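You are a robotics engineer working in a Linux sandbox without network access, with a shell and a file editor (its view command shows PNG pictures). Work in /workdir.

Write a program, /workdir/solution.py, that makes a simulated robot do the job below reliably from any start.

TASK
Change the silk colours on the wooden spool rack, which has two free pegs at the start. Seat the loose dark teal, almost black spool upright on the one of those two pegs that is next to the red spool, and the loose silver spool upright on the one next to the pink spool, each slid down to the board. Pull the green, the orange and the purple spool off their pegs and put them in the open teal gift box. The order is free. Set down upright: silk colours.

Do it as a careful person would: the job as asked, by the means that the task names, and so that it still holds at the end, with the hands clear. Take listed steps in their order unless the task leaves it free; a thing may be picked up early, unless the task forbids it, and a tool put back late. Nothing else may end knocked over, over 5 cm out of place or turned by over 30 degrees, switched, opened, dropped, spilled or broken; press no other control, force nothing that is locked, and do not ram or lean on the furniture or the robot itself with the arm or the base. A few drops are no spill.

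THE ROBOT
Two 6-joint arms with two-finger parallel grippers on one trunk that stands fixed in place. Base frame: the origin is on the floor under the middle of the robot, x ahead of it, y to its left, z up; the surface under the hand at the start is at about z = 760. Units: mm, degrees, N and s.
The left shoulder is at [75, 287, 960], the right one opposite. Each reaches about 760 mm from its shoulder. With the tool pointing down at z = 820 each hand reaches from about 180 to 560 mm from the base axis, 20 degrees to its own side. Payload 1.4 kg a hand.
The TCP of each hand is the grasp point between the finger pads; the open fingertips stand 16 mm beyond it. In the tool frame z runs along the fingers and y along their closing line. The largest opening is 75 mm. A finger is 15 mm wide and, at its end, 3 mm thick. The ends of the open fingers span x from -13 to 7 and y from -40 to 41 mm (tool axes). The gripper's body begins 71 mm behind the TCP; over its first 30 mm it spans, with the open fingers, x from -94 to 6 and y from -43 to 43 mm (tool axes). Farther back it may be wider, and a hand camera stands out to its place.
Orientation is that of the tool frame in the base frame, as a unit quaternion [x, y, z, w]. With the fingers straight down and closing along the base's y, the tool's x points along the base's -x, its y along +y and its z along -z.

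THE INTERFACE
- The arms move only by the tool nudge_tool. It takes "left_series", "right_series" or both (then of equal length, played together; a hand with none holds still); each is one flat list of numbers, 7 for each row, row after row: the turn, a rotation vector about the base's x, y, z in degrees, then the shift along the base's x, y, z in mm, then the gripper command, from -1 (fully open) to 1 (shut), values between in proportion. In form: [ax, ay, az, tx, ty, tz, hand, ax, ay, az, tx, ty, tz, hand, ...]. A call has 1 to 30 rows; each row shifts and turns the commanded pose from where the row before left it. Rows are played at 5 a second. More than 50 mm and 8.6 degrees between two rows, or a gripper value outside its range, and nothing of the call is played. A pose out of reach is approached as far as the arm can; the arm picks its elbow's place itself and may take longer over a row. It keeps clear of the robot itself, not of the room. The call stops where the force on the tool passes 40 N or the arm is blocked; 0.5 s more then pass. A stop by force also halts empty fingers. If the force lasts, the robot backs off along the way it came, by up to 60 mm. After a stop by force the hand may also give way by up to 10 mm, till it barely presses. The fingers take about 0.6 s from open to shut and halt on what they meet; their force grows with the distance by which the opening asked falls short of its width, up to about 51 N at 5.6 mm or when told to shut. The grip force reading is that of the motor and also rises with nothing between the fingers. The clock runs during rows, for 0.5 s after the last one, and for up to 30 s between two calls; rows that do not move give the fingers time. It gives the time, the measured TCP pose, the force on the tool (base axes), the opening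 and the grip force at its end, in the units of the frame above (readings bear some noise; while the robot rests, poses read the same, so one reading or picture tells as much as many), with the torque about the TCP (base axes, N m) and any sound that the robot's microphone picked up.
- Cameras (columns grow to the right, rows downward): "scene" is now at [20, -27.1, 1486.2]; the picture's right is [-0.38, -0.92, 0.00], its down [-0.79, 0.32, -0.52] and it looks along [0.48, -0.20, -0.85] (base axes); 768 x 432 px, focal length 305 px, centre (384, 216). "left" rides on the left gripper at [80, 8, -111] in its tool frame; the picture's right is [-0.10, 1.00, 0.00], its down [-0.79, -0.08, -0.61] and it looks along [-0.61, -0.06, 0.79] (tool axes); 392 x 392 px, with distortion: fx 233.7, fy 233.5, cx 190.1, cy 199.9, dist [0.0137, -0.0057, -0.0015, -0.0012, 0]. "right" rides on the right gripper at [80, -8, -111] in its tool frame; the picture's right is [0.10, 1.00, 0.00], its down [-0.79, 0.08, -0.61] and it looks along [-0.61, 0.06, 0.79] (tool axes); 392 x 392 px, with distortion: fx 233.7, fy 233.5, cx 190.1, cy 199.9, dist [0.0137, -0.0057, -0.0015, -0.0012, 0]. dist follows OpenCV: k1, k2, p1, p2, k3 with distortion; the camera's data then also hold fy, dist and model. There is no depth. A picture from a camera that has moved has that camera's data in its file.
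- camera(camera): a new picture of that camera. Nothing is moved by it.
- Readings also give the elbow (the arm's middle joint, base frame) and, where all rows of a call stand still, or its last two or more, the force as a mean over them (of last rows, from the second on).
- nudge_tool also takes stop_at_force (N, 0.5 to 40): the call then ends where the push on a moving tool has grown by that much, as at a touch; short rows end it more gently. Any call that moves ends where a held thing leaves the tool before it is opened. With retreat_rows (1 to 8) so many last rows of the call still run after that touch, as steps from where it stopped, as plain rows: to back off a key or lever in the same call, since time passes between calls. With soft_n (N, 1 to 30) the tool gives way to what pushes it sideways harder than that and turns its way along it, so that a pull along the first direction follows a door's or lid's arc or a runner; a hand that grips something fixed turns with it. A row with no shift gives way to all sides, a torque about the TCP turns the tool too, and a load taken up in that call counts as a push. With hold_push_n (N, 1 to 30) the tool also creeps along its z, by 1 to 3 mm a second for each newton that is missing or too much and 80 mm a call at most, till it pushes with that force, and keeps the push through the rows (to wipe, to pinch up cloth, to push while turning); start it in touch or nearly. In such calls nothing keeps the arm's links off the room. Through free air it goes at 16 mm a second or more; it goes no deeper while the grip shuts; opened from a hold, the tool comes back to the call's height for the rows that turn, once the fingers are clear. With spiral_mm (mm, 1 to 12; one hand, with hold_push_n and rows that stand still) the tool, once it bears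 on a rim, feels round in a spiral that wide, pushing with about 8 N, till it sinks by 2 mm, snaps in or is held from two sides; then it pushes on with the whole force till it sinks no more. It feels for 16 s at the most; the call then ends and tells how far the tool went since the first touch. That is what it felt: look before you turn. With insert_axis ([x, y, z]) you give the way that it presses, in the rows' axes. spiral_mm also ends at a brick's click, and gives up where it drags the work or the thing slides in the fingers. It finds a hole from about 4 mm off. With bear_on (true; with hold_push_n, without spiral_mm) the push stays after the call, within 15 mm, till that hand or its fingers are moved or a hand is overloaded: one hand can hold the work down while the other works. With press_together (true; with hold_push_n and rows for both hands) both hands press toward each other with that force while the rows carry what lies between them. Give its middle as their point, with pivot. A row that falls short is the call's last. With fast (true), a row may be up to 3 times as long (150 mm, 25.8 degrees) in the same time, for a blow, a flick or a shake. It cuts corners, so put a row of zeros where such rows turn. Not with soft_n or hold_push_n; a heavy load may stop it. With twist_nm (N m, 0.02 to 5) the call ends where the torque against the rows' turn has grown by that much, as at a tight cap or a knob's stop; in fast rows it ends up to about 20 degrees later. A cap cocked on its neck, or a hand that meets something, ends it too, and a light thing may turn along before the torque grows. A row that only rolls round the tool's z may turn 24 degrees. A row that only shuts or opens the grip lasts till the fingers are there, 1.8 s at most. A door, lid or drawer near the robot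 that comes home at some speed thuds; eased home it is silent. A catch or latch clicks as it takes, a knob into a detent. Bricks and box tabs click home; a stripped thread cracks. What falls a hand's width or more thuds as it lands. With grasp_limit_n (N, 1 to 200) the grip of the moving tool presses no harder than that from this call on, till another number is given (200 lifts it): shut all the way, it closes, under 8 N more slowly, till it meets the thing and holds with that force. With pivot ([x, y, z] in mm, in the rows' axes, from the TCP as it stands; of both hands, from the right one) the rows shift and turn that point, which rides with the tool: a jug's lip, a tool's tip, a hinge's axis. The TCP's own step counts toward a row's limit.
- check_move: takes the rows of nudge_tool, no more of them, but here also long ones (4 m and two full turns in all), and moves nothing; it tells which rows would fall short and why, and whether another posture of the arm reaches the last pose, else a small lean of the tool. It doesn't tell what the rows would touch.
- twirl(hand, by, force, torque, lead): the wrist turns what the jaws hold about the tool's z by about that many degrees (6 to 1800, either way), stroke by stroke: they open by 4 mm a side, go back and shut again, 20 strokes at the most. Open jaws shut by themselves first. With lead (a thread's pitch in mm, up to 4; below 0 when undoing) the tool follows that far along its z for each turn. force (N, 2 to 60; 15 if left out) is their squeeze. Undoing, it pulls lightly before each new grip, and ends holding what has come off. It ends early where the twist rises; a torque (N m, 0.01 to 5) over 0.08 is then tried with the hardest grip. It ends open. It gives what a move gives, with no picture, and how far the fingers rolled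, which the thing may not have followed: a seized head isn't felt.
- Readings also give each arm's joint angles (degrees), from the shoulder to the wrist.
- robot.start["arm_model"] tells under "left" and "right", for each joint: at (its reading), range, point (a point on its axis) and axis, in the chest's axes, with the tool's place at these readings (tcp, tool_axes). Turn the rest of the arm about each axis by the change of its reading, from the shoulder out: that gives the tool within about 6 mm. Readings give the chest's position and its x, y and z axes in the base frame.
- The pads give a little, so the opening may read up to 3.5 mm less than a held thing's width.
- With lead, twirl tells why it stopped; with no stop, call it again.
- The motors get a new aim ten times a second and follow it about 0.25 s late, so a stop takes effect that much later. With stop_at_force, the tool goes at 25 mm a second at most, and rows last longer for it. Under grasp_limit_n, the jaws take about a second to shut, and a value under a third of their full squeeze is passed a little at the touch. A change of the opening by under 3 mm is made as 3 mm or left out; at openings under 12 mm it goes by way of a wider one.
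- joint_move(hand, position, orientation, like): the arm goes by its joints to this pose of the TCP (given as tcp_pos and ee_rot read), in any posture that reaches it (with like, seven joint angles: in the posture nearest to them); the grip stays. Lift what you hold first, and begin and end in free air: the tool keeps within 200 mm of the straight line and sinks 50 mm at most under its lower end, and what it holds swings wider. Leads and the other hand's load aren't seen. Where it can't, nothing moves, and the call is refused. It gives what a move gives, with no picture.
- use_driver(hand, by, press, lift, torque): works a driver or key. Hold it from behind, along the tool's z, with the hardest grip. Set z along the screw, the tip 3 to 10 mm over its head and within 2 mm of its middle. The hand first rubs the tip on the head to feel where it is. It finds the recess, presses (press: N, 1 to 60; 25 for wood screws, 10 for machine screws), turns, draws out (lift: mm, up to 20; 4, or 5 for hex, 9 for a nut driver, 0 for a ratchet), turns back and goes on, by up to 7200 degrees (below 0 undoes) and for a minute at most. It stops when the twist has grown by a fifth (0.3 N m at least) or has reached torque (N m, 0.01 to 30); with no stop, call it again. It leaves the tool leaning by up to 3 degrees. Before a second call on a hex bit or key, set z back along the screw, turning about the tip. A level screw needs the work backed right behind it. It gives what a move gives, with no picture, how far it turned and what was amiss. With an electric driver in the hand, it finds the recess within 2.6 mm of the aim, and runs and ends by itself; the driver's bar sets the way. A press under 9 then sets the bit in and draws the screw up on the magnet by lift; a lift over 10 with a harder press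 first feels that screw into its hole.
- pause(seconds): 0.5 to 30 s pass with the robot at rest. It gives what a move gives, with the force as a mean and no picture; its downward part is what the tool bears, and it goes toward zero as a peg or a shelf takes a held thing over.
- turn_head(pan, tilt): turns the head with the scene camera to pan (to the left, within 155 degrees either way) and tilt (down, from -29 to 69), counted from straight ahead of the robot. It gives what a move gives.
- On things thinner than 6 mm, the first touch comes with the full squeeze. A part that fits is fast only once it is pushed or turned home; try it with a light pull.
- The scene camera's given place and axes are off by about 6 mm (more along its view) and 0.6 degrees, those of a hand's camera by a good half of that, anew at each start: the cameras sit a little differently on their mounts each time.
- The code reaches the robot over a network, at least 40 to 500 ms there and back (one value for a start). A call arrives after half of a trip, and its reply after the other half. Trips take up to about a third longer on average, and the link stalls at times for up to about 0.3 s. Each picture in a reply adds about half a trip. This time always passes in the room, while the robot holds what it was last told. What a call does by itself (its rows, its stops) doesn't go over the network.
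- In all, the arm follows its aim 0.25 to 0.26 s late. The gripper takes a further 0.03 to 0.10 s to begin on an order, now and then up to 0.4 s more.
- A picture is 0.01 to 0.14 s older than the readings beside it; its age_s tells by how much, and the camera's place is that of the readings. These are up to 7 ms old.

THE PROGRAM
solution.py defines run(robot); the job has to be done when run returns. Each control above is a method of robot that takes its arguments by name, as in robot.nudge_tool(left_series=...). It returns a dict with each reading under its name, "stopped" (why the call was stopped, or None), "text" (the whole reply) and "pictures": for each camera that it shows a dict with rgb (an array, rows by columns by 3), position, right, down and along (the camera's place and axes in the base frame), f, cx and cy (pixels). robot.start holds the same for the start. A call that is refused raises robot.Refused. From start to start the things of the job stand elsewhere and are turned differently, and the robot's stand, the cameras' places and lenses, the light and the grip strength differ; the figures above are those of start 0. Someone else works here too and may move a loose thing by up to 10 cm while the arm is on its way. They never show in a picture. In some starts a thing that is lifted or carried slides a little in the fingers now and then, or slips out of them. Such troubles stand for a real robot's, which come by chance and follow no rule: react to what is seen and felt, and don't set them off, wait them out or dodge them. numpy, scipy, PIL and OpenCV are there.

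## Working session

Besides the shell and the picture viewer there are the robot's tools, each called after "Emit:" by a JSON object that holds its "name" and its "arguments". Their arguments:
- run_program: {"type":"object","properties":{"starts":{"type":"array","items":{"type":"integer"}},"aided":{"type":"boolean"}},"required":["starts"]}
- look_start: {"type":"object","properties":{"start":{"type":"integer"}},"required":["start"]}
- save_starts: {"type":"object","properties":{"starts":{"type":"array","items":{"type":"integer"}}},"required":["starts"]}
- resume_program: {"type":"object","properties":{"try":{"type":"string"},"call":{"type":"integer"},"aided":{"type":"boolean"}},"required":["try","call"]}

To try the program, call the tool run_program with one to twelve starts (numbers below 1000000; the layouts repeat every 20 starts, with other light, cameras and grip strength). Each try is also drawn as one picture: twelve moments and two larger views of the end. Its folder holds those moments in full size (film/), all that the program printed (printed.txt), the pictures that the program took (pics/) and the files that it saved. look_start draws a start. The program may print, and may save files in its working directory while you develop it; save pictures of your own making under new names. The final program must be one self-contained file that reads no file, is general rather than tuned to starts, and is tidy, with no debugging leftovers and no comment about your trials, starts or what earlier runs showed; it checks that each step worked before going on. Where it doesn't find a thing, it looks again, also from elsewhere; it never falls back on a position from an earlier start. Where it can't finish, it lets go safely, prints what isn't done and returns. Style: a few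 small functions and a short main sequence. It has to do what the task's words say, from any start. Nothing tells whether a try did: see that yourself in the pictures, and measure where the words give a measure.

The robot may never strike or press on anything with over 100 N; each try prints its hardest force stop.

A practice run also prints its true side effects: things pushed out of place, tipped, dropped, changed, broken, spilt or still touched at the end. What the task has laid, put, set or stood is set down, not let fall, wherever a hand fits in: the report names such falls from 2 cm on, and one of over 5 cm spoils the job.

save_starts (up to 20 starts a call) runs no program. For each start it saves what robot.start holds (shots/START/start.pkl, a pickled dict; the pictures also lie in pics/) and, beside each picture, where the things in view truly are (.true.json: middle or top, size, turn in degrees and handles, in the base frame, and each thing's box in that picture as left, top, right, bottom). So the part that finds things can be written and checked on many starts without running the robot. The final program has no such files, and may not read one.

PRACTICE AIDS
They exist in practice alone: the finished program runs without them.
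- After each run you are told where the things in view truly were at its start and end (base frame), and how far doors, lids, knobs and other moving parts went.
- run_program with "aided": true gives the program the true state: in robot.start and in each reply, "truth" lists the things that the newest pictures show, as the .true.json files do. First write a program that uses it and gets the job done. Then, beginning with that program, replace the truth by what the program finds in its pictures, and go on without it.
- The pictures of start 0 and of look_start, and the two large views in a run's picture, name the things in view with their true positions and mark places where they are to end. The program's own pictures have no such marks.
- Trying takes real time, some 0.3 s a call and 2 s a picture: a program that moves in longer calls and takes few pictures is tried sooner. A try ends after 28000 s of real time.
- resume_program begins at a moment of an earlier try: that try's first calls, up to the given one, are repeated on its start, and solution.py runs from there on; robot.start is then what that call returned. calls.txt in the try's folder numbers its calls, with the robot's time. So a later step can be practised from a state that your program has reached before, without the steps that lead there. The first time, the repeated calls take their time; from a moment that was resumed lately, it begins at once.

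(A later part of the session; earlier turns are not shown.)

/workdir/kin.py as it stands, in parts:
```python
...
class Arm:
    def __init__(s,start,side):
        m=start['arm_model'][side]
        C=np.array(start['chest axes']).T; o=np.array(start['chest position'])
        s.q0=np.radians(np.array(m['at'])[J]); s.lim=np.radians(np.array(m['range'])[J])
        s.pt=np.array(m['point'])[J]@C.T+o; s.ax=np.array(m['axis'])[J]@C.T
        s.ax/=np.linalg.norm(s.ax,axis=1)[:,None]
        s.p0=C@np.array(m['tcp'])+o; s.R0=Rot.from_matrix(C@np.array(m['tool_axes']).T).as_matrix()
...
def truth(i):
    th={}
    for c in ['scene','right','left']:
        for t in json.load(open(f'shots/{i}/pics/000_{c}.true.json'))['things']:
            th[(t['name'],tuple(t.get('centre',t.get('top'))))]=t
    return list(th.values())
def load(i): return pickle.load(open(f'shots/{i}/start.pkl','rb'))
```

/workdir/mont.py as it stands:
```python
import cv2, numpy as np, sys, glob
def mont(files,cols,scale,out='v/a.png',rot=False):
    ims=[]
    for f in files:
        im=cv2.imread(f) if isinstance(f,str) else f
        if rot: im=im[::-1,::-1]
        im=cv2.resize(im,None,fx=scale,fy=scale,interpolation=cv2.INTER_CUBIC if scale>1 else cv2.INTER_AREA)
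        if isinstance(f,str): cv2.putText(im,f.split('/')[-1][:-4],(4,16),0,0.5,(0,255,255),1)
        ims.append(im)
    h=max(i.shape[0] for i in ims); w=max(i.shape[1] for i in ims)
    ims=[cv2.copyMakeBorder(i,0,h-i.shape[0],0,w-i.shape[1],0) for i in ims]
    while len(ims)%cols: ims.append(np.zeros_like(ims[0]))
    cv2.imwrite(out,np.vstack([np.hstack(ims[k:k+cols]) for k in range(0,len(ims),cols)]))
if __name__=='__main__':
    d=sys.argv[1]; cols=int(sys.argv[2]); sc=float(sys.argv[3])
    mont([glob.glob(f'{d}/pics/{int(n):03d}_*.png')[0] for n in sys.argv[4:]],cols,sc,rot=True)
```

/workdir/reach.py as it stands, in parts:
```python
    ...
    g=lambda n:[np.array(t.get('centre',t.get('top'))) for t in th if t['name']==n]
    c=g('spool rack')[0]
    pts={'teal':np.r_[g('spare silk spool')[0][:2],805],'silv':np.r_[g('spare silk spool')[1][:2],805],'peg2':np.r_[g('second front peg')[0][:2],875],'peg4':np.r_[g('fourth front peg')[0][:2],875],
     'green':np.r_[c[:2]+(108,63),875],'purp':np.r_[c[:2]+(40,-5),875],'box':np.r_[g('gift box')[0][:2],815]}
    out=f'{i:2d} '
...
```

View /workdir/v/a.png

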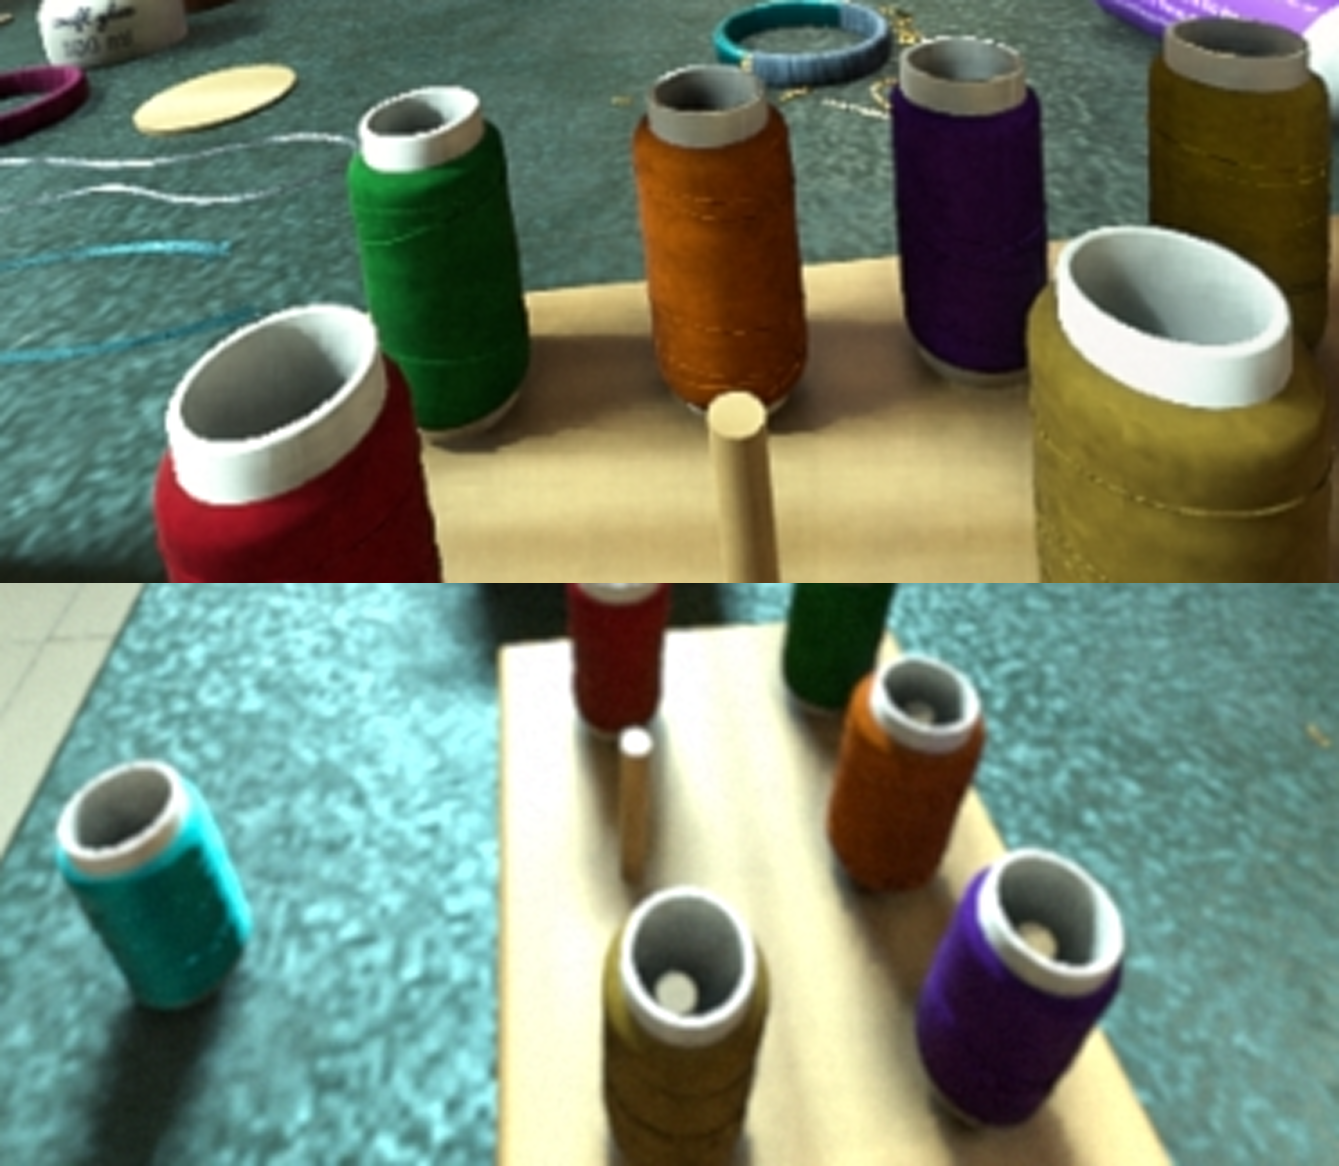

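```bash
cd /workdir; cat > vis0.py <<'E'
import numpy as np, cv2
from scipy.spatial.transform import Rotation as Rot
from scipy.ndimage import gaussian_filter1d
UP=np.array([0,0,1.])
def unit(v): return v/np.linalg.norm(v,axis=-1,keepdims=True)
def turn(v): return Rot.from_rotvec(v).as_matrix()
def yaw(a): return turn([0,0,np.radians(a)])
class View:
    def __init__(s,pic):
        s.f,s.c=pic['f'],np.array([pic['cx'],pic['cy']]); rgb=np.ascontiguousarray(pic['rgb'])
        if 'dist' in pic:
            K=np.array([[s.f,0,s.c[0]],[0,pic['fy'],s.c[1]],[0,0,1]]); N=K.copy(); N[1,1]=s.f
            rgb=cv2.undistort(rgb,K,np.array(pic['dist'],float),None,N)
        s.rgb=rgb; s.pos=np.array(pic['position'],float)
        s.rot=Rot.from_matrix(np.array([pic['right'],pic['down'],pic['along']]).T).as_matrix()
        l=np.log(rgb.astype(np.float32)+20); m=l.mean(2,keepdims=True)
        s.feat=l-0.6*m
        s.mask=np.zeros(rgb.shape[:2],np.uint8)
    def project(s,P):
        q=(P-s.pos)@s.rot
        return s.f*q[...,:2]/np.maximum(q[...,2:],1)+s.c
def sample(img,uv):
    uv=uv.astype(np.float32); sh=uv.shape[:-1]; uv=uv.reshape(-1,sh[-1],2)
    return cv2.remap(img,uv[...,0],uv[...,1],cv2.INTER_LINEAR,borderMode=cv2.BORDER_REPLICATE).reshape(sh+img.shape[2:])
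class Thing:
    def __init__(s,pos,rot,slack):
        s.pos=np.array(pos,float); s.rot=rot; s.slack=np.array(slack,float); s.radius=0.
    def local(s,P): return (P-s.pos)@s.rot
def segment(a,b,n):
    a,b=np.array(a,float),np.array(b,float); t=(np.arange(n)+.5)[:,None]/n
    return np.hstack([a+t*(b-a),np.tile(unit(b-a),(n,1)),np.zeros((n,3))])
def arc(r,h,ang,grow=0):
    c,s_=np.cos(ang),np.sin(ang); z=0*ang
    return np.c_[r*c,r*s_,h+z,-s_,c,z,grow*c,grow*s_,z]
def sides(r,h0,h1,eye,n,grow=0):
    a=np.arctan2(eye[1],eye[0]); w=np.arccos(min(1,r/np.hypot(*eye[:2]))); out=[]
    for b in(a-w,a+w):
        d=np.array([np.cos(b),np.sin(b),0]); e=segment(r*d+h0*UP,r*d+h1*UP,n); e[:,6:]=grow*d; out.append(e)
    return np.vstack(out)
def hits_tube(eye,P,r,h0,h1):
    d=P-eye; a=(d[:,:2]**2).sum(1)+1e-9; b=d[:,:2]@eye[:2]/a
    disc=b*b-(eye[:2]@eye[:2]-r*r)/a; w=np.sqrt(np.maximum(disc,0))
    t=np.sort((np.array([h0,h1])-eye[2])/(d[:,2:]+1e-9),axis=1)
    return (disc>0)&(np.maximum(np.maximum(-b-w,t[:,0]),0)<np.minimum(np.minimum(-b+w,t[:,1]),1))
def hits_block(eye,P,lo,hi):
    d=P-eye+1e-9; a=(lo-eye)/d; b=(hi-eye)/d
    return np.maximum(np.minimum(a,b).max(1),0)<np.minimum(np.maximum(a,b).min(1),1)
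G=dict(core=9.7,neck=5.0,round=4.0,peg=3.0,H=57.)
class Spool(Thing):
    def __init__(s,pos,slack,r=13.):
        super().__init__(pos,np.eye(3),slack); s.radius=r
    def edges(s,eye):
        a=np.arctan2(eye[1],eye[0]); H=G['H']; k=G['round']; d=np.hypot(*eye[:2])
        near=np.linspace(-1.1,1.1,7); far=np.linspace(-1.3,1.3,7)
        b=np.arctan2(d*np.cos(near)-s.radius,eye[2]-G['neck']-k)
        e=[sides(s.radius,12,H-12,eye,7,1),arc(G['core'],H,a+np.pi+far),arc(G['core'],H-G['neck'],a+near)]
        s.kinds=[0]*14+[1]*7+[2]*7+[3]*7
        e.append(arc(s.radius-k+k*np.cos(b),G['neck']+k-k*np.sin(b),a+near,1))
        return np.vstack(e)
    def hides(s,eye,P): return hits_tube(eye,P,s.radius+1.5,0,G['H']+1)
class Peg(Thing):
    def edges(s,eye):
        a=np.arctan2(eye[1],eye[0]); s.kinds=[4]*10+[5]*3
        return np.vstack([sides(G['peg'],10,46,eye,5),arc(G['peg'],48,a+np.pi+np.linspace(-.8,.8,3))])
    def hides(s,eye,P): return hits_tube(eye,P,4,0,48)
class Block(Thing):
    def __init__(s,pos,rot,slack,size,n):
        super().__init__(pos,rot,slack); s.size=np.array(size,float); s.n=n
    def edges(s,eye):
        x,y,h=s.size/[2,2,1]; c=np.array([[x,-y,0],[x,y,0],[-x,y,0],[-x,-y,0]]); e=[]; s.kinds=[]
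        seen=[eye[0]>x,eye[1]>y,eye[0]<-x,eye[1]<-y]
        for i in range(4):
            a,b=c[i],c[(i+1)%4]; n=int(np.linalg.norm(b-a)/s.n); o=6 if h<20 else 10
            e.append(segment(a+h*UP,b+h*UP,n)); s.kinds+=[o+seen[i]]*n
            if seen[i]: e.append(segment(a,b,n)); s.kinds+=[o+2]*n
            if seen[i]!=seen[i-1]: e.append(segment(a,a+h*UP,int(h/s.n))); s.kinds+=[o+3]*int(h/s.n)
        return np.vstack(e)
    def hides(s,eye,P): return hits_block(eye,P,s.size*[-.5,-.5,0]+1,s.size*[.5,.5,1]-1)
def outline(view,things):
    rows=[];own=[];kinds=[]
    for i,t in enumerate(things):
        e=t.edges(t.local(view.pos)); e=(e.reshape(-1,3,3)@t.rot.T); e[:,0]+=t.pos
        rows.append(e); own+=[i]*len(e); kinds+=t.kinds
    e=np.vstack(rows); own=np.array(own); P=e[:,0]; uv=view.project(P); h,w=view.mask.shape
    ok=(uv>5).all(1)&(uv<[w-6,h-6]).all(1)&((P-view.pos)@view.rot[:,2]>30)
    ok[ok]=view.mask[uv[ok,1].astype(int),uv[ok,0].astype(int)]==0
    for i,t in enumerate(things): ok&=(own==i)|~t.hides(t.local(view.pos),t.local(P))
    e,own,uv=e[ok],own[ok],uv[ok]
    tan=unit(view.project(e[:,0]+.1*e[:,1])-uv)
    return e,own,uv,tan,np.array(kinds)[ok]
def profile(view,uv,tan,L):
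    nor=tan[:,::-1]*[1,-1]; s=np.arange(-L-3,L+3.1,.5)
    pts=uv[:,None]+s[:,None]*nor[:,None]
    v=sum(sample(view.feat,pts+k*tan[:,None]) for k in(-1.5,0,1.5))/3
    g=np.linalg.norm(gaussian_filter1d(v,1.4,axis=1,order=1),axis=2)
    return s[6:-6],g[:,6:-6]*2,nor
def fit(view,things,slack,pivot,windows=(8,6,4,3,2,2,1.5,1.5)):
    sig=np.concatenate([slack]+[t.slack for t in things])+1e-6; total=np.zeros(len(sig)); pivot=pivot.copy()
    for w in windows:
        e,own,uv,tan,kinds=outline(view,things)
        s,g,nor=profile(view,uv,tan,np.ceil(2*w))
        peak=np.zeros_like(g); peak[:,1:-1]=g[:,1:-1]*(g[:,1:-1]>=g[:,2:])*(g[:,1:-1]>g[:,:-2])
        sc=peak*np.exp(-.5*(s/w)**2); k=np.clip(sc.argmax(1),1,len(s)-2); i=np.arange(len(k))
        a,b,c=g[i,k-1],g[i,k],g[i,k+1]
        off=s[k]+np.clip(.25*(a-c)/(a-2*b+c-1e-9),-.25,.25)
        wt=np.clip(sc[i,k]/.08,0,1)**2/(1+(off/(.5*w))**2)/max(.6,.4*w)**2
        P=e[:,0]; q=(P-view.pos)@view.rot
        grad=np.c_[nor,-(nor*q[:,:2]).sum(1)/q[:,2]]*view.f/q[:,2:]@view.rot.T
        Jm=np.zeros((len(P),len(sig))); Jm[:,:3]=-grad; Jm[:,3:6]=-np.cross(P-pivot,grad)
        for j,t in enumerate(things):
            m=own==j; Jm[m,6+7*j:13+7*j]=np.c_[grad[m],np.cross(P[m]-t.pos,grad[m]),(grad[m]*e[m,2]).sum(1)]
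        Jm*=sig; H=Jm.T@(Jm*wt[:,None])+np.eye(len(sig))
        d=sig*np.linalg.solve(H,Jm.T@(wt*off)-total/sig); total+=d
        R=turn(d[3:6]); view.pos=pivot+d[:3]+R@(view.pos-pivot); view.rot=R@view.rot; pivot+=d[:3]
        for t,x in zip(things,d[6:].reshape(-1,7)):
            t.pos=t.pos+x[:3]; t.rot=turn(x[3:6])@t.rot; t.radius+=x[6]
    good=(np.abs(off)<1)&(sc[i,k]>.04)
    return dict(total=total,good=good,own=own,off=off,uv=uv,nor=nor,kinds=kinds,grad=grad,e=e,sd=sig*np.sqrt(np.diag(np.linalg.inv(H))))
def coarse(view,things,pivot,L=36):
    best=(-1,)
    g=np.stack([cv2.Sobel(cv2.GaussianBlur(view.feat,(0,0),1.3),cv2.CV_32F,dx,1-dx)/8 for dx in(1,0)],-1)
    T=np.stack([(g[...,0]**2).sum(2),(g[...,0]*g[...,1]).sum(2),(g[...,1]**2).sum(2)],-1); T[view.mask>0]=0
    e,own,uv,tan,_=outline(view,things); nor=tan[:,::-1]*[1,-1]
    W=np.c_[nor[:,0]**2,2*nor[:,0]*nor[:,1],nor[:,1]**2].astype(np.float32)
    pos,rot=view.pos,view.rot; rng=np.random.default_rng(0); mean=np.zeros(6); sd=np.array([4,4,4,.06,.06,.06])
    for n in(3000,800,500,300,300):
        X=mean+sd*rng.standard_normal((n,6)); R=turn(X[:,3:])
        q=((e[None,:,0]-pivot-X[:,None,:3])@R+pivot-pos)@rot
        u=view.f*q[...,:2]/q[...,2:]+view.c
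        sc=np.minimum(np.sqrt(np.abs((sample(T,u)*W).sum(-1))),.1).mean(1)
        top=X[np.argsort(-sc)[:3]]; mean=top[0] if n==3000 else top.mean(0); sd=sd*[.8,.8,.8,.4,.4,.4] if n==3000 else sd*.6
    R=turn(mean[3:]); view.pos=pivot+mean[:3]+R@(pos-pivot); view.rot=R@rot
def draw(view,r,k=3):
    im=cv2.resize(view.rgb[...,::-1],None,fx=k,fy=k,interpolation=cv2.INTER_CUBIC)
    im[cv2.resize(view.mask,None,fx=k,fy=k)>0]//=2
    for u,g in zip(r['uv'],r['good']): cv2.circle(im,tuple(((u+.5)*k-.5).round().astype(int).tolist()),1,(0,255,0) if g else (0,0,255),-1)
    return im
def world(th):
    out=[]
    for t in th:
        if t['name']=='spool rack':
            out.append(Block(t['centre'][:2]+[760],yaw(t['yaw']),[0]*7,[300,125,14],10))
        elif t['name']=='gift box': out.append(Block(t['centre'][:2]+[760],yaw(t['yaw']),[.3,.3,0,0,0,.005,0],[98,98,73],7))
        elif 'silk' in t['name']: out.append(Spool(t['centre'][:2]+[t['foot_top_z'][0]],[.3,.3,0,0,0,0,.3],t['size'][0]/2))
        elif 'peg' in t['name']: out.append(Peg(t['top'],np.eye(3),[.3,.3,0,0,0,0,0]))
    return out
def handmask(view):
    v=cv2.GaussianBlur(view.rgb,(0,0),1).max(2)
    m=np.zeros_like(view.mask)
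    for poly in([(125,160),(140,165),(140,290),(245,290),(243,165),(262,158),(392,275),(392,392),(0,392),(0,275)],):
        cv2.fillPoly(m,[np.array(poly)],1)
    view.mask=m
E
cat > t1.py <<'E'
from vis0 import *
from kin import truth
from mont import mont
import pickle,time
st,LOG=pickle.load(open('runs/002_start0/log.pkl','rb')); th=truth(0)+[dict(name='silk',centre=[529,-52,802],size=[27],foot_top_z=[774])]
ims=[];K=[];O=[]
for tag,c,r in [('view','left',st),('view','right',st)]+LOG:
    if tag!='view' or not r['pictures']: continue
    v=View(r['pictures'][c]); handmask(v); W=world(th); tcp=np.array(r[c+'_tcp_pos']); p0,R0=v.pos,v.rot
    t=time.time(); coarse(v,W,tcp); t1=time.time()-t
    res=fit(v,W,np.array([10,10,10,.1,.1,.1]),tcp,(4,3,3,2,2,1.5,1.5))
    D=v.rot@R0.T; dp=v.pos+D@(tcp-p0)-tcp
    print(c,tcp,'dp',dp.round(1),'drot',Rot.from_matrix(D).as_rotvec(degrees=True).round(2),'good',res['good'].mean().round(2),len(res['good']),(res['sd'][:6]*[1,1,1,57,57,57]).round(2),round(t1,2),round(time.time()-t-t1,2))
    ims.append(draw(v,res,2))
mont(ims[2:4]+ims[7:8]+ims[-1:],2,1,rot=True)
E
python3 t1.py
```

```text
left [ 259.6   82.4 1024.7] dp [ 6.6  2.8 10.4] drot [ 3.51  0.6  -0.92] good 0.83 323 [0.81 0.86 1.09 0.14 0.17 0.09] 0.28 0.09
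right [ 277.3 -182.6 1024. ] dp [ 2.   3.3 16.4] drot [ 3.37 -2.16  1.41] good 0.72 501 [0.63 0.88 0.7  0.18 0.15 0.07] 0.34 0.11Traceback (most recent call last):
  File "/workdir/t1.py", line 9, in <module>
    v=View(r['pictures'][c]); handmask(v); W=world(th); tcp=np.array(r[c+'_tcp_pos']); p0,R0=v.pos,v.rot
                                                                     ~^^^^^^^^^^^^^^
KeyError: 'left_tcp_pos'
```

View /workdir/v/a.png

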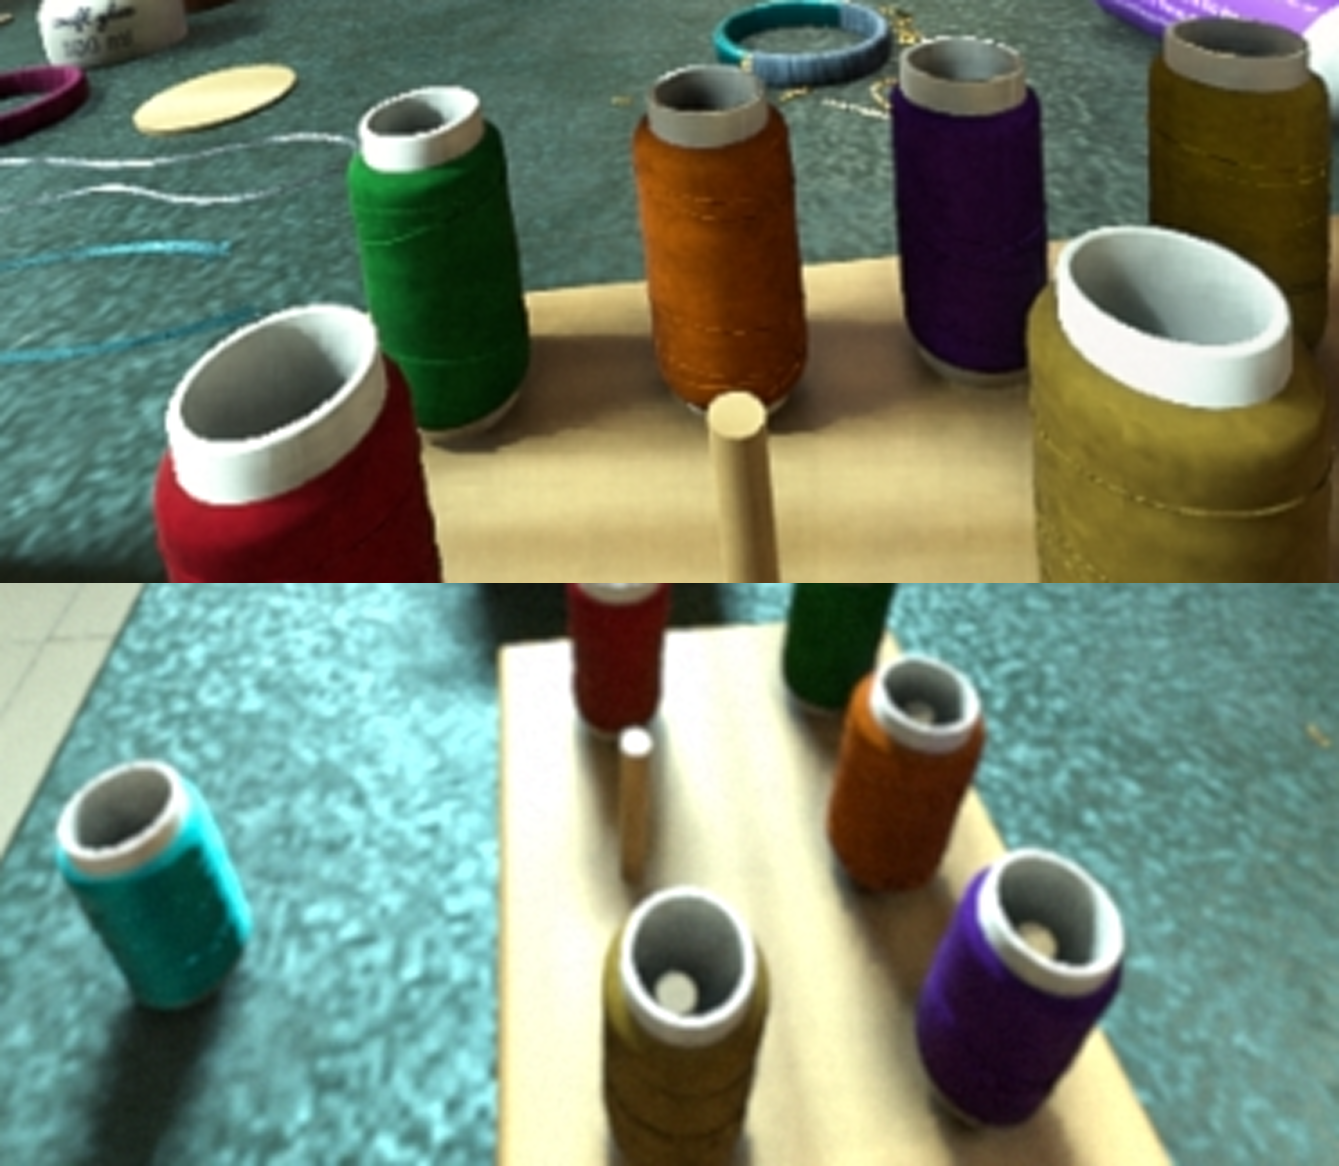

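```bash
cd /workdir; python3 - <<'E'
s=open('t1.py').read()
s=s.replace("    if tag!='view' or not r['pictures']: continue\n","    if 'clock' in r and 'left_tcp_pos' in r: last=r\n    if tag!='view' or not r['pictures']: continue\n").replace("np.array(r[c+'_tcp_pos'])","np.array(last[c+'_tcp_pos'])")
s=s.replace("    ims.append(draw(v,res,2))","    ims.append(draw(v,res,2)); K+=list(res['kinds']); O+=list(np.abs(res['off'])<1)")
s+="K=np.array(K);O=np.array(O)\nprint([(k,O[K==k].mean().round(2).item()) for k in range(14)])\nprint(LOG[1][2].keys())\n"
open('t1.py','w').write(s)
E
python3 t1.py
```

```text
left [ 259.6   82.4 1024.7] dp [ 6.6  2.8 10.4] drot [ 3.51  0.6  -0.92] good 0.83 323 [0.81 0.86 1.09 0.14 0.17 0.09] 0.32 0.1
right [ 277.3 -182.6 1024. ] dp [ 2.   3.3 16.4] drot [ 3.37 -2.16  1.41] good 0.72 501 [0.63 0.88 0.7  0.18 0.15 0.07] 0.34 0.11
left [430.1 -18.4 955.5] dp [1.8 6.6 0.8] drot [ 3.14  0.12 -0.17] good 0.83 556 [0.33 0.28 0.26 0.08 0.09 0.05] 0.45 0.12
left [499.2 -95.1 936.6] dp [ 1.6  7.5 -5.8] drot [ 2.87 -0.07  0.23] good 0.83 270 [0.35 0.34 0.2  0.11 0.12 0.1 ] 0.18 0.09
left [ 518.  -110.5  909.9] dp [-0.3  5.6 -7.1] drot [ 2.74 -0.03  0.09] good 0.81 195 [0.29 0.29 0.19 0.1  0.12 0.11] 0.13 0.09
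left [ 535.5 -128.7  876.7] dp [ 0.7  7.8 -7.3] drot [ 2.76 -0.25  0.4 ] good 0.82 158 [0.24 0.25 0.16 0.11 0.12 0.17] 0.13 0.09
left [579.2  57.7 922.9] dp [-3.2  2.3 -2.3] drot [2.92 0.83 0.33] good 0.87 193 [0.38 0.4  0.19 0.1  0.11 0.12] 0.13 0.06
left [596.3  47.9 885.2] dp [-3.2  3.1 -2.5] drot [2.9  0.57 0.35] good 0.91 157 [0.3  0.35 0.14 0.09 0.11 0.13] 0.1 0.05
right [ 329.  -150.4  950.8] dp [ 1.1  2.5 10.1] drot [ 3.86 -2.35  1.65] good 0.78 530 [0.32 0.41 0.34 0.11 0.1  0.05] 0.3 0.1
right [331.5 -62.6 852. ] dp [-2.   6.6  7. ] drot [ 3.56 -2.05  1.64] good 0.85 148 [0.35 0.41 0.48 0.2  0.14 0.11] 0.14 0.08
right [ 427.6 -151.5  904.2] dp [0.1 3.3 7. ] drot [ 2.85 -3.37  1.73] good 0.8 439 [0.24 0.27 0.24 0.12 0.09 0.05] 0.36 0.09
right [ 429.  -151.2  876.6] dp [-0.4  3.2  6.6] drot [ 2.85 -3.46  1.81] good 0.82 402 [0.2  0.21 0.21 0.11 0.09 0.06] 0.28 0.09
right [496.1 -87.6 882.9] dp [-1.4  1.3  8.9] drot [ 2.26 -3.82  1.33] good 0.79 290 [0.26 0.23 0.24 0.11 0.11 0.09] 0.2 0.08
[(0, 0.89), (1, 0.54), (2, 0.89), (3, 0.88), (4, 0.78), (5, 0.29), (6, 0.93), (7, 0.88), (8, 0.45), (9, 1.0), (10, 0.89), (11, 0.95), (12, 0.8), (13, 0.89)]
dict_keys(['stopped', 'text', 'taken', 'truth', 'pictures'])
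```

View /workdir/v/a.png

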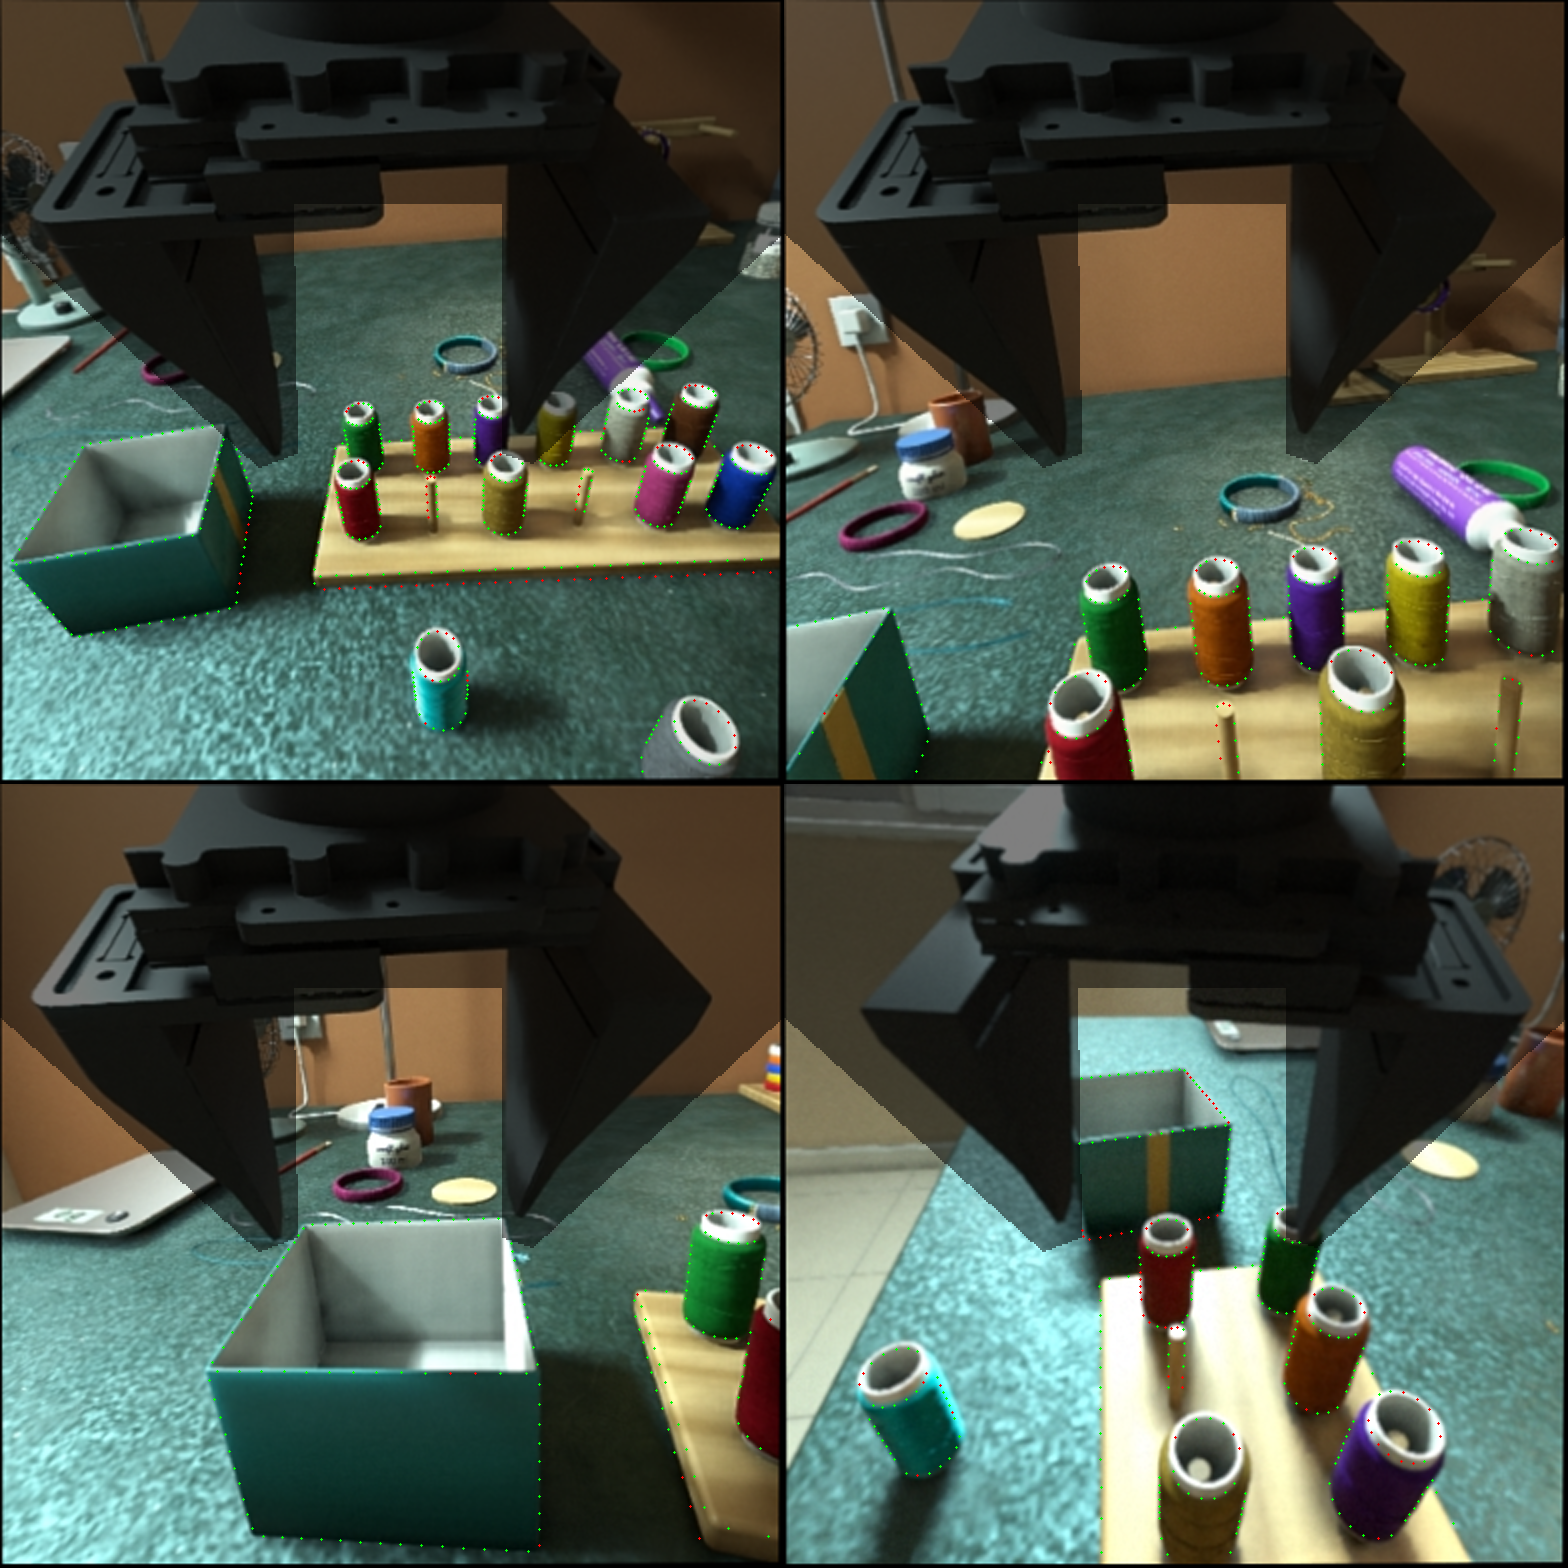

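```bash
cd /workdir; cat > solution.py <<'E'
import numpy as np, pickle
from scipy.spatial.transform import Rotation as Rot
LOG=[]
def tool(az,tilt,roll=0):
    return (Rot.from_euler('z',az,degrees=True)*Rot.from_euler('y',180-tilt,degrees=True)*Rot.from_euler('z',roll,degrees=True))
def run(robot):
    st=robot.start
    cmd={h:[np.array(st[h+'_tcp_pos']),Rot.from_quat(st[h+'_ee_rot']),-1] for h in('left','right')}
    base={'left':np.array([60,300]),'right':np.array([60,-300])}
    last=[st]
    def go(h,p,R,g=None,tag='',step=35,still=1,**kw):
        p=np.array(p,float); p0,R0,g0=cmd[h]; g=g0 if g is None else g
        rv=(R*R0.inv()).as_rotvec(degrees=True); d=p-p0
        n=int(max(np.linalg.norm(rv)/7,np.linalg.norm(d)/step))+1
        r=robot.nudge_tool(**{h+'_series':(list(rv/n)+list(d/n)+[g])*n+([0]*6+[g])*still},**kw)
        cmd[h]=[p,R,g]; last[0]=r
        e=(Rot.from_quat(r[h+'_ee_rot'])*R.inv()).as_rotvec(degrees=True)
        print(tag,h,p.round(0),'err',np.round(np.array(r[h+'_tcp_pos'])-p,1),np.round(e,1),r['stopped'],r[h+'_contact_force'],r[h+'_opening'],r['clock'])
        LOG.append(dict(tag=tag,h=h,r=r,cmd=(p,R.as_matrix()))); return r
    def cam(c,tag=''):
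        r=robot.camera(camera=c); LOG.append(dict(tag=tag,h=c,r=last[0],pic=r['pictures'][c],truth=r.get('truth'))); return r
    rack=np.array([t for t in st['truth'] if t['name']=='spool rack'][0]['centre'][:2])
    rng=np.random.default_rng(1)
    go('right',[230,-480,1000],tool(-45,0),tag='park'); go('left',[230,480,1000],tool(45,0),tag='park'); cam('scene','scene')
    for h in('left','right'):
        s=1 if h=='left' else -1
        go(h,[420,s*300,1000],tool(0,50),tag='fingers')
        for g in(1,.35,-.2,-1): go(h,[420,s*300,1000],tool(0,50),g=g,tag='fingers',still=4); cam(h,'fingers')
        for k in range(12):
            p=np.r_[rack+rng.uniform(-60,60,2)+([0,20] if h=='left' else [0,0]),rng.uniform(880,940)]
            d=p[:2]-base[h]; az=np.degrees(np.arctan2(d[1],d[0])); t=max(0,(np.linalg.norm(d)-470)/4)+rng.uniform(0,12)
            go(h,p,tool(az+rng.uniform(-15,15),min(t,55)),tag='view'); cam(h,'view')
        p,R,_=cmd[h]
        for d in([0,0,3],[0,0,3],[0,0,3],[0,0,3],[0,0,3],[0,0,3],[0,0,-3],[0,0,-3],[0,0,-3],[0,0,-3],[0,0,-3],[0,0,-3],[0,2,0],[0,2,0],[0,2,0],[0,2,0],[0,-2,0],[0,-2,0],[0,-2,0],[0,-2,0]):
            p=p+d; go(h,p,R,tag='small',still=0)
        go(h,[230,s*480,1000],tool(s*45,0),tag='park')
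    h='right'
    go(h,[330,-330,900],tool(-5,10),g=1,tag='t'); go(h,[330,-330,810],tool(-5,10),tag='t')
    r=go(h,[330,-330,750],tool(-5,10),tag='touch',step=5,stop_at_force=5); print(r['text'])
    for k in range(2): r=go(h,[330,-330,750],tool(-5,10),tag='after')
    for k in range(4): r=go(h,[330,-330,755+5*k],tool(-5,10),tag='after')
    go(h,[330,-330,850],tool(-5,10),tag='after')
    pickle.dump((st,LOG),open('log.pkl','wb'))
E
```

```text
(no output)
```

Emit:
{"name": "run_program", "arguments": {"starts": [3,7], "aided": true}}

```text
start 3: the program ran to its end; ended at 140 s after 121 calls; force stops 0; side effects: none; picture: runs/003_start3/film.png
truly, at the start (base frame, mm): spare silk spool middle [570.0, 117.0, 788.0], turned 120.0 degrees; second front peg top [564.0, -13.0, 774.0], turned -135.0 degrees; spare silk spool middle [453.0, -35.0, 788.0], turned -134.0 degrees; fourth front peg top [497.0, -81.0, 774.0], turned -135.0 degrees; silk thread spool middle [575.0, -91.0, 802.0], turned -119.0 degrees; gift box middle [707.0, 84.0, 796.0], turned -125.0 degrees; silk thread spool middle [644.0, -24.0, 802.0], turned 147.0 degrees; silk thread spool middle [606.0, -58.0, 802.0], turned -166.0 degrees; silk thread spool middle [428.0, -147.0, 802.0], turned 100.0 degrees; silk thread spool middle [462.0, -118.0, 802.0], turned 53.0 degrees; silk thread spool middle [473.0, -193.0, 802.0], turned 22.0 degrees; silk thread spool middle [505.0, -161.0, 802.0], turned -25.0 degrees; silk thread spool middle [533.0, -48.0, 802.0], turned -41.0 degrees; silk thread spool middle [541.0, -124.0, 802.0], turned -72.0 degrees; spool rack middle [535.0, -86.0, 791.0], turned -135.0 degrees; silk thread spool middle [600.0, 19.0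, 802.0], turned -135.0 degrees
truly, at the end (base frame, mm): spare silk spool middle [570.0, 117.0, 788.0], turned 120.0 degrees; second front peg top [564.0, -13.0, 774.0], turned -135.0 degrees; spare silk spool middle [453.0, -35.0, 788.0], turned -134.0 degrees; fourth front peg top [497.0, -81.0, 774.0], turned -135.0 degrees; silk thread spool middle [575.0, -91.0, 802.0], turned -119.0 degrees; gift box middle [707.0, 84.0, 796.0], turned -125.0 degrees; silk thread spool middle [644.0, -24.0, 802.0], turned 147.0 degrees; silk thread spool middle [606.0, -58.0, 802.0], turned -166.0 degrees; round stone middle [348.0, -461.0, 765.0], turned -10.0 degrees; round stone middle [342.0, -474.0, 765.0], turned -59.0 degrees; white stone strip middle [361.0, -474.0, 765.0], turned 14.0 degrees; round stone middle [335.0, -489.0, 765.0], turned 12.0 degrees; oval stone middle [372.0, -485.0, 765.0], turned -102.0 degrees; oval stone middle [312.0, -495.0, 765.0], turned -56.0 degrees; oval stone middle [356.0, -498.0, 765.0], turned -12.0 degrees; stone tray middle [325.0, -502.0, 767.0], turned -135.0 degrees
truly, parts that move: glue gun trigger turns from 0 (shut) to 22 (open) degrees: -0 at the start, -0 to -0 on the way, -0 at the end; glue stick slides from 0 (shut) to 55 (open) mm: 0 at the start, 0 to 0 on the way, 0 at the end
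.9  0.9 -0.4] [ 0.8 -0.5  1.2] None [8.3, 3.2, 1.6] 75.0 119.6
small right [490. -99. 905.] err [-8.4  1.9 -3.1] [ 0.7 -0.1  1.2] None [3.6, 2.3, 1.6] 75.0 120.5
small right [ 490. -101.  905.] err [-8.1  2.9 -3.2] [ 0.7 -0.1  1.2] None [3.9, 2.6, 0.8] 75.0 121.5
park right [ 230. -480. 1000.] err [-5.2  1.8 -2.2] [-0.3 -0.6  1.1] None [-1.6, 2.4, -2.8] 75.0 125.2
t right [ 330. -330.  900.] err [-7.3 -0.8  2.1] [ 0.1 -0.8  1.7] None [0.7, -1.2, 1.6] 0.0 127.3
t right [ 330. -330.  810.] err [-3.4 -1.   2.6] [ 0.2 -0.8  1.5] None [0.0, -1.0, 0.9] 0.0 128.9
touch right [ 330. -330.  750.] err [-5.1 -0.1 24.5] [ 0.3 -0.5  1.3] stopped in row 10 (right hand): the force on the tool changed by as much as was asked; the commanded pose now lies on the row's line, as far along as the tool got [2.4, -0.9, -0.3] 0.0 131.7
clock: 131.7
left_tcp_pos: [230.1, 478.7, 1000.1]
left_ee_rot: [-0.383, 0.924, 0.0, 0.004]
left_contact_force: [0.4, -0.6, -0.4]
left_wrist_torque: [0.01, 0.01, 0.05]
left_opening: 75.0
left_grasp_force: 0.1
left_joint angles: [-46.3, 3.8, 0.0, 96.0, 79.8, 89.8, -1.4]
left_elbow: [86.1, 327.2, 1222.9]
right_tcp_pos: [324.9, -330.1, 774.5]
right_ee_rot: [0.032, 0.995, 0.0, 0.091]
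right_contact_force: [2.4, -0.9, -0.3]
right_wrist_torque: [0.03, 0.05, 0.01]
right_opening: 0.0
right_grasp_force: 40.8
right_joint angles: [-6.6, 18.3, 0.0, 135.0, 16.3, 89.1, -2.9]
right_elbow: [162.1, -312.0, 1210.8]
right joints allow a turn about the tool's z of: [130.0, -120.0]
chest position: [-0.1, -0.1, 959.8]
chest axes: [[1.0, 0.0, 0.0], [0.0, 1.0, 0.0], [0.0, 0.0, 1.0]]
head pan, tilt: [-9.9, 49.6]
stopped in row 10 (right hand): the force on the tool changed by as much as was asked; the commanded pose now lies on the row's line, as far along as the tool got
after right [ 330. -330.  750.] err [-5.6  0.2 24.2] [ 0.3 -0.5  1.5] None [-0.2, 0.5, 0.2] 0.0 132.8
after right [ 330. -330.  750.] err [-5.6 -0.3 24.3] [ 0.3 -0.5  1.3] None [1.2, 0.1, 0.2] 0.0 134.0
after right [ 330. -330.  755.] err [-6.7  0.1 21.9] [ 0.3 -0.3  1.5] None [3.8, 0.1, -3.3] 0.0 135.1
after right [ 330. -330.  760.] err [-8.5 -0.3 20.7] [ 0.3 -0.2  1.3] None [1.1, 0.7, -2.3] 0.0 136.3
after right [ 330. -330.  765.] err [-10.3   0.9  20.2] [0.4 0.1 1.5] None [-1.2, -1.2, -1.3] 0.0 137.4
after right [ 330. -330.  770.] err [-10.6   0.4  20.1] [0.4 0.1 1.5] None [-0.8, 0.0, -1.4] 0.0 138.6
after right [ 330. -330.  850.] err [-8.6  0.  19.8] [ 0.4 -0.1  1.4] None [0.9, 0.5, -3.0] 0.0 140.1

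start 7: the program ran to its end; ended at 146 s after 121 calls; force stops 0; side effects: none; picture: runs/003_start7/film.png
truly, at the start (base frame, mm): spare silk spool middle [497.0, 57.0, 788.0], turned -129.0 degrees; second front peg top [564.0, -84.0, 774.0], turned -135.0 degrees; spare silk spool middle [438.0, -110.0, 788.0], turned -18.0 degrees; fourth front peg top [497.0, -152.0, 774.0], turned -135.0 degrees; silk thread spool middle [575.0, -162.0, 802.0], turned -119.0 degrees; gift box middle [681.0, 93.0, 796.0], turned 162.0 degrees; silk thread spool middle [644.0, -94.0, 802.0], turned 147.0 degrees; silk thread spool middle [606.0, -129.0, 802.0], turned -166.0 degrees; silk thread spool middle [428.0, -218.0, 802.0], turned 100.0 degrees; silk thread spool middle [462.0, -189.0, 802.0], turned 53.0 degrees; silk thread spool middle [473.0, -264.0, 802.0], turned 22.0 degrees; silk thread spool middle [505.0, -231.0, 802.0], turned -25.0 degrees; silk thread spool middle [533.0, -118.0, 802.0], turned -41.0 degrees; silk thread spool middle [541.0, -194.0, 802.0], turned -72.0 degrees; spool rack middle [535.0, -157.0, 791.0], turned -135.0 degrees; silk thread spool middle [600.0, -52.0, 802.0], turned -135.0 degrees
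truly, at the end (base frame, mm): spare silk spool middle [497.0, 57.0, 788.0], turned -129.0 degrees; second front peg top [564.0, -84.0, 774.0], turned -135.0 degrees; spare silk spool middle [438.0, -110.0, 788.0], turned -18.0 degrees; fourth front peg top [497.0, -152.0, 774.0], turned -135.0 degrees; silk thread spool middle [575.0, -162.0, 802.0], turned -119.0 degrees; gift box middle [681.0, 93.0, 796.0], turned 162.0 degrees; silk thread spool middle [644.0, -94.0, 802.0], turned 147.0 degrees; silk thread spool middle [606.0, -129.0, 802.0], turned -166.0 degrees; silk thread spool middle [428.0, -218.0, 802.0], turned 100.0 degrees; silk thread spool middle [473.0, -264.0, 802.0], turned 22.0 degrees; silk thread spool middle [462.0, -189.0, 802.0], turned 53.0 degrees; glue cap middle [508.0, -297.0, 779.0], turned 49.0 degrees; silk thread spool middle [505.0, -231.0, 802.0], turned -25.0 degrees; silk thread spool middle [541.0, -194.0, 802.0], turned -72.0 degrees; fabric glue bottle middle [555.0, -338.0, 779.0], turned 49.0 degrees; stone tray middle [325.0, -573.0, 767.0], turned -135.0 degrees
.4 0.  2. ] None [-2.1, 0.1, -0.3] 75.1 124.8
small right [ 490. -170.  905.] err [-13.5  12.7   3.2] [0.3 0.  1.8] None [1.3, 0.9, 1.0] 75.1 125.8
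small right [ 490. -172.  905.] err [-14.9  13.2   0.4] [0.3 0.2 2. ] None [4.7, 2.8, 1.8] 75.1 126.8
park right [ 230. -480. 1000.] err [-14.4   9.1   0.2] [ 0.2 -0.1  1.6] None [-2.6, 2.3, -1.5] 75.1 130.2
t right [ 330. -330.  900.] err [-12.6  11.2   3.7] [ 0.1 -0.3  2. ] None [1.3, -0.1, 1.2] 0.0 132.4
t right [ 330. -330.  810.] err [-11.3  10.2   5.4] [ 0.1 -0.2  1.9] None [0.4, 0.0, 1.9] 0.0 134.0
touch right [ 330. -330.  750.] err [-13.2  10.6  25.7] [0.2 0.1 1.9] stopped in row 11 (right hand): the force on the tool changed by as much as was asked; the commanded pose now lies on the row's line, as far along as the tool got [3.9, -0.2, -0.6] 0.0 136.9
clock: 136.9
left_tcp_pos: [195.4, 484.9, 1002.5]
left_ee_rot: [-0.424, 0.903, 0.063, -0.024]
left_contact_force: [-0.4, 0.3, 0.2]
left_wrist_torque: [0.0, -0.02, 0.0]
left_opening: 75.1
left_grasp_force: 0.0
left_joint angles: [-48.5, -0.1, 0.0, 99.8, 80.0, 97.7, 1.7]
left_elbow: [73.1, 314.9, 1224.0]
right_tcp_pos: [316.8, -319.4, 775.7]
right_ee_rot: [0.027, 0.996, -0.001, 0.086]
right_contact_force: [3.9, -0.2, -0.6]
right_wrist_torque: [0.06, 0.0, -0.03]
right_opening: 0.0
right_grasp_force: 38.4
right_joint angles: [-4.4, 16.9, 0.0, 136.6, 16.5, 89.6, -1.3]
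right_elbow: [157.1, -307.0, 1213.2]
right joints allow a turn about the tool's z of: [120.0, -120.0]
chest position: [-0.1, -0.1, 960.1]
chest axes: [[1.0, 0.0, 0.0], [0.0, 1.0, 0.0], [0.0, 0.0, 1.0]]
head pan, tilt: [2.6, 57.3]
stopped in row 11 (right hand): the force on the tool changed by as much as was asked; the commanded pose now lies on the row's line, as far along as the tool got
after right [ 330. -330.  750.] err [-13.2  10.8  25.7] [0.3 0.1 2. ] None [0.6, -0.4, -0.1] 0.0 138.1
after right [ 330. -330.  750.] err [-13.2  10.8  25.7] [0.3 0.1 2. ] None [1.3, 0.8, -0.7] 0.0 139.3
after right [ 330. -330.  755.] err [-15.   10.9  22.8] [0.2 0.4 1.9] None [1.6, 0.8, -1.9] 0.0 140.5
after right [ 330. -330.  760.] err [-17.3  10.6  21.4] [0.3 0.7 1.9] None [0.1, 0.3, -1.3] 0.0 141.8
after right [ 330. -330.  765.] err [-17.8  10.8  21.2] [0.3 0.8 1.9] None [-1.1, 0.2, -3.4] 0.0 143.0
after right [ 330. -330.  770.] err [-17.2  10.7  21.2] [0.2 0.7 1.9] None [0.6, -0.1, -2.9] 0.0 144.2
after right [ 330. -330.  850.] err [-16.7  11.   22.4] [0.3 0.7 2.1] None [-0.3, -0.1, -1.6] 0.0 145.8
```

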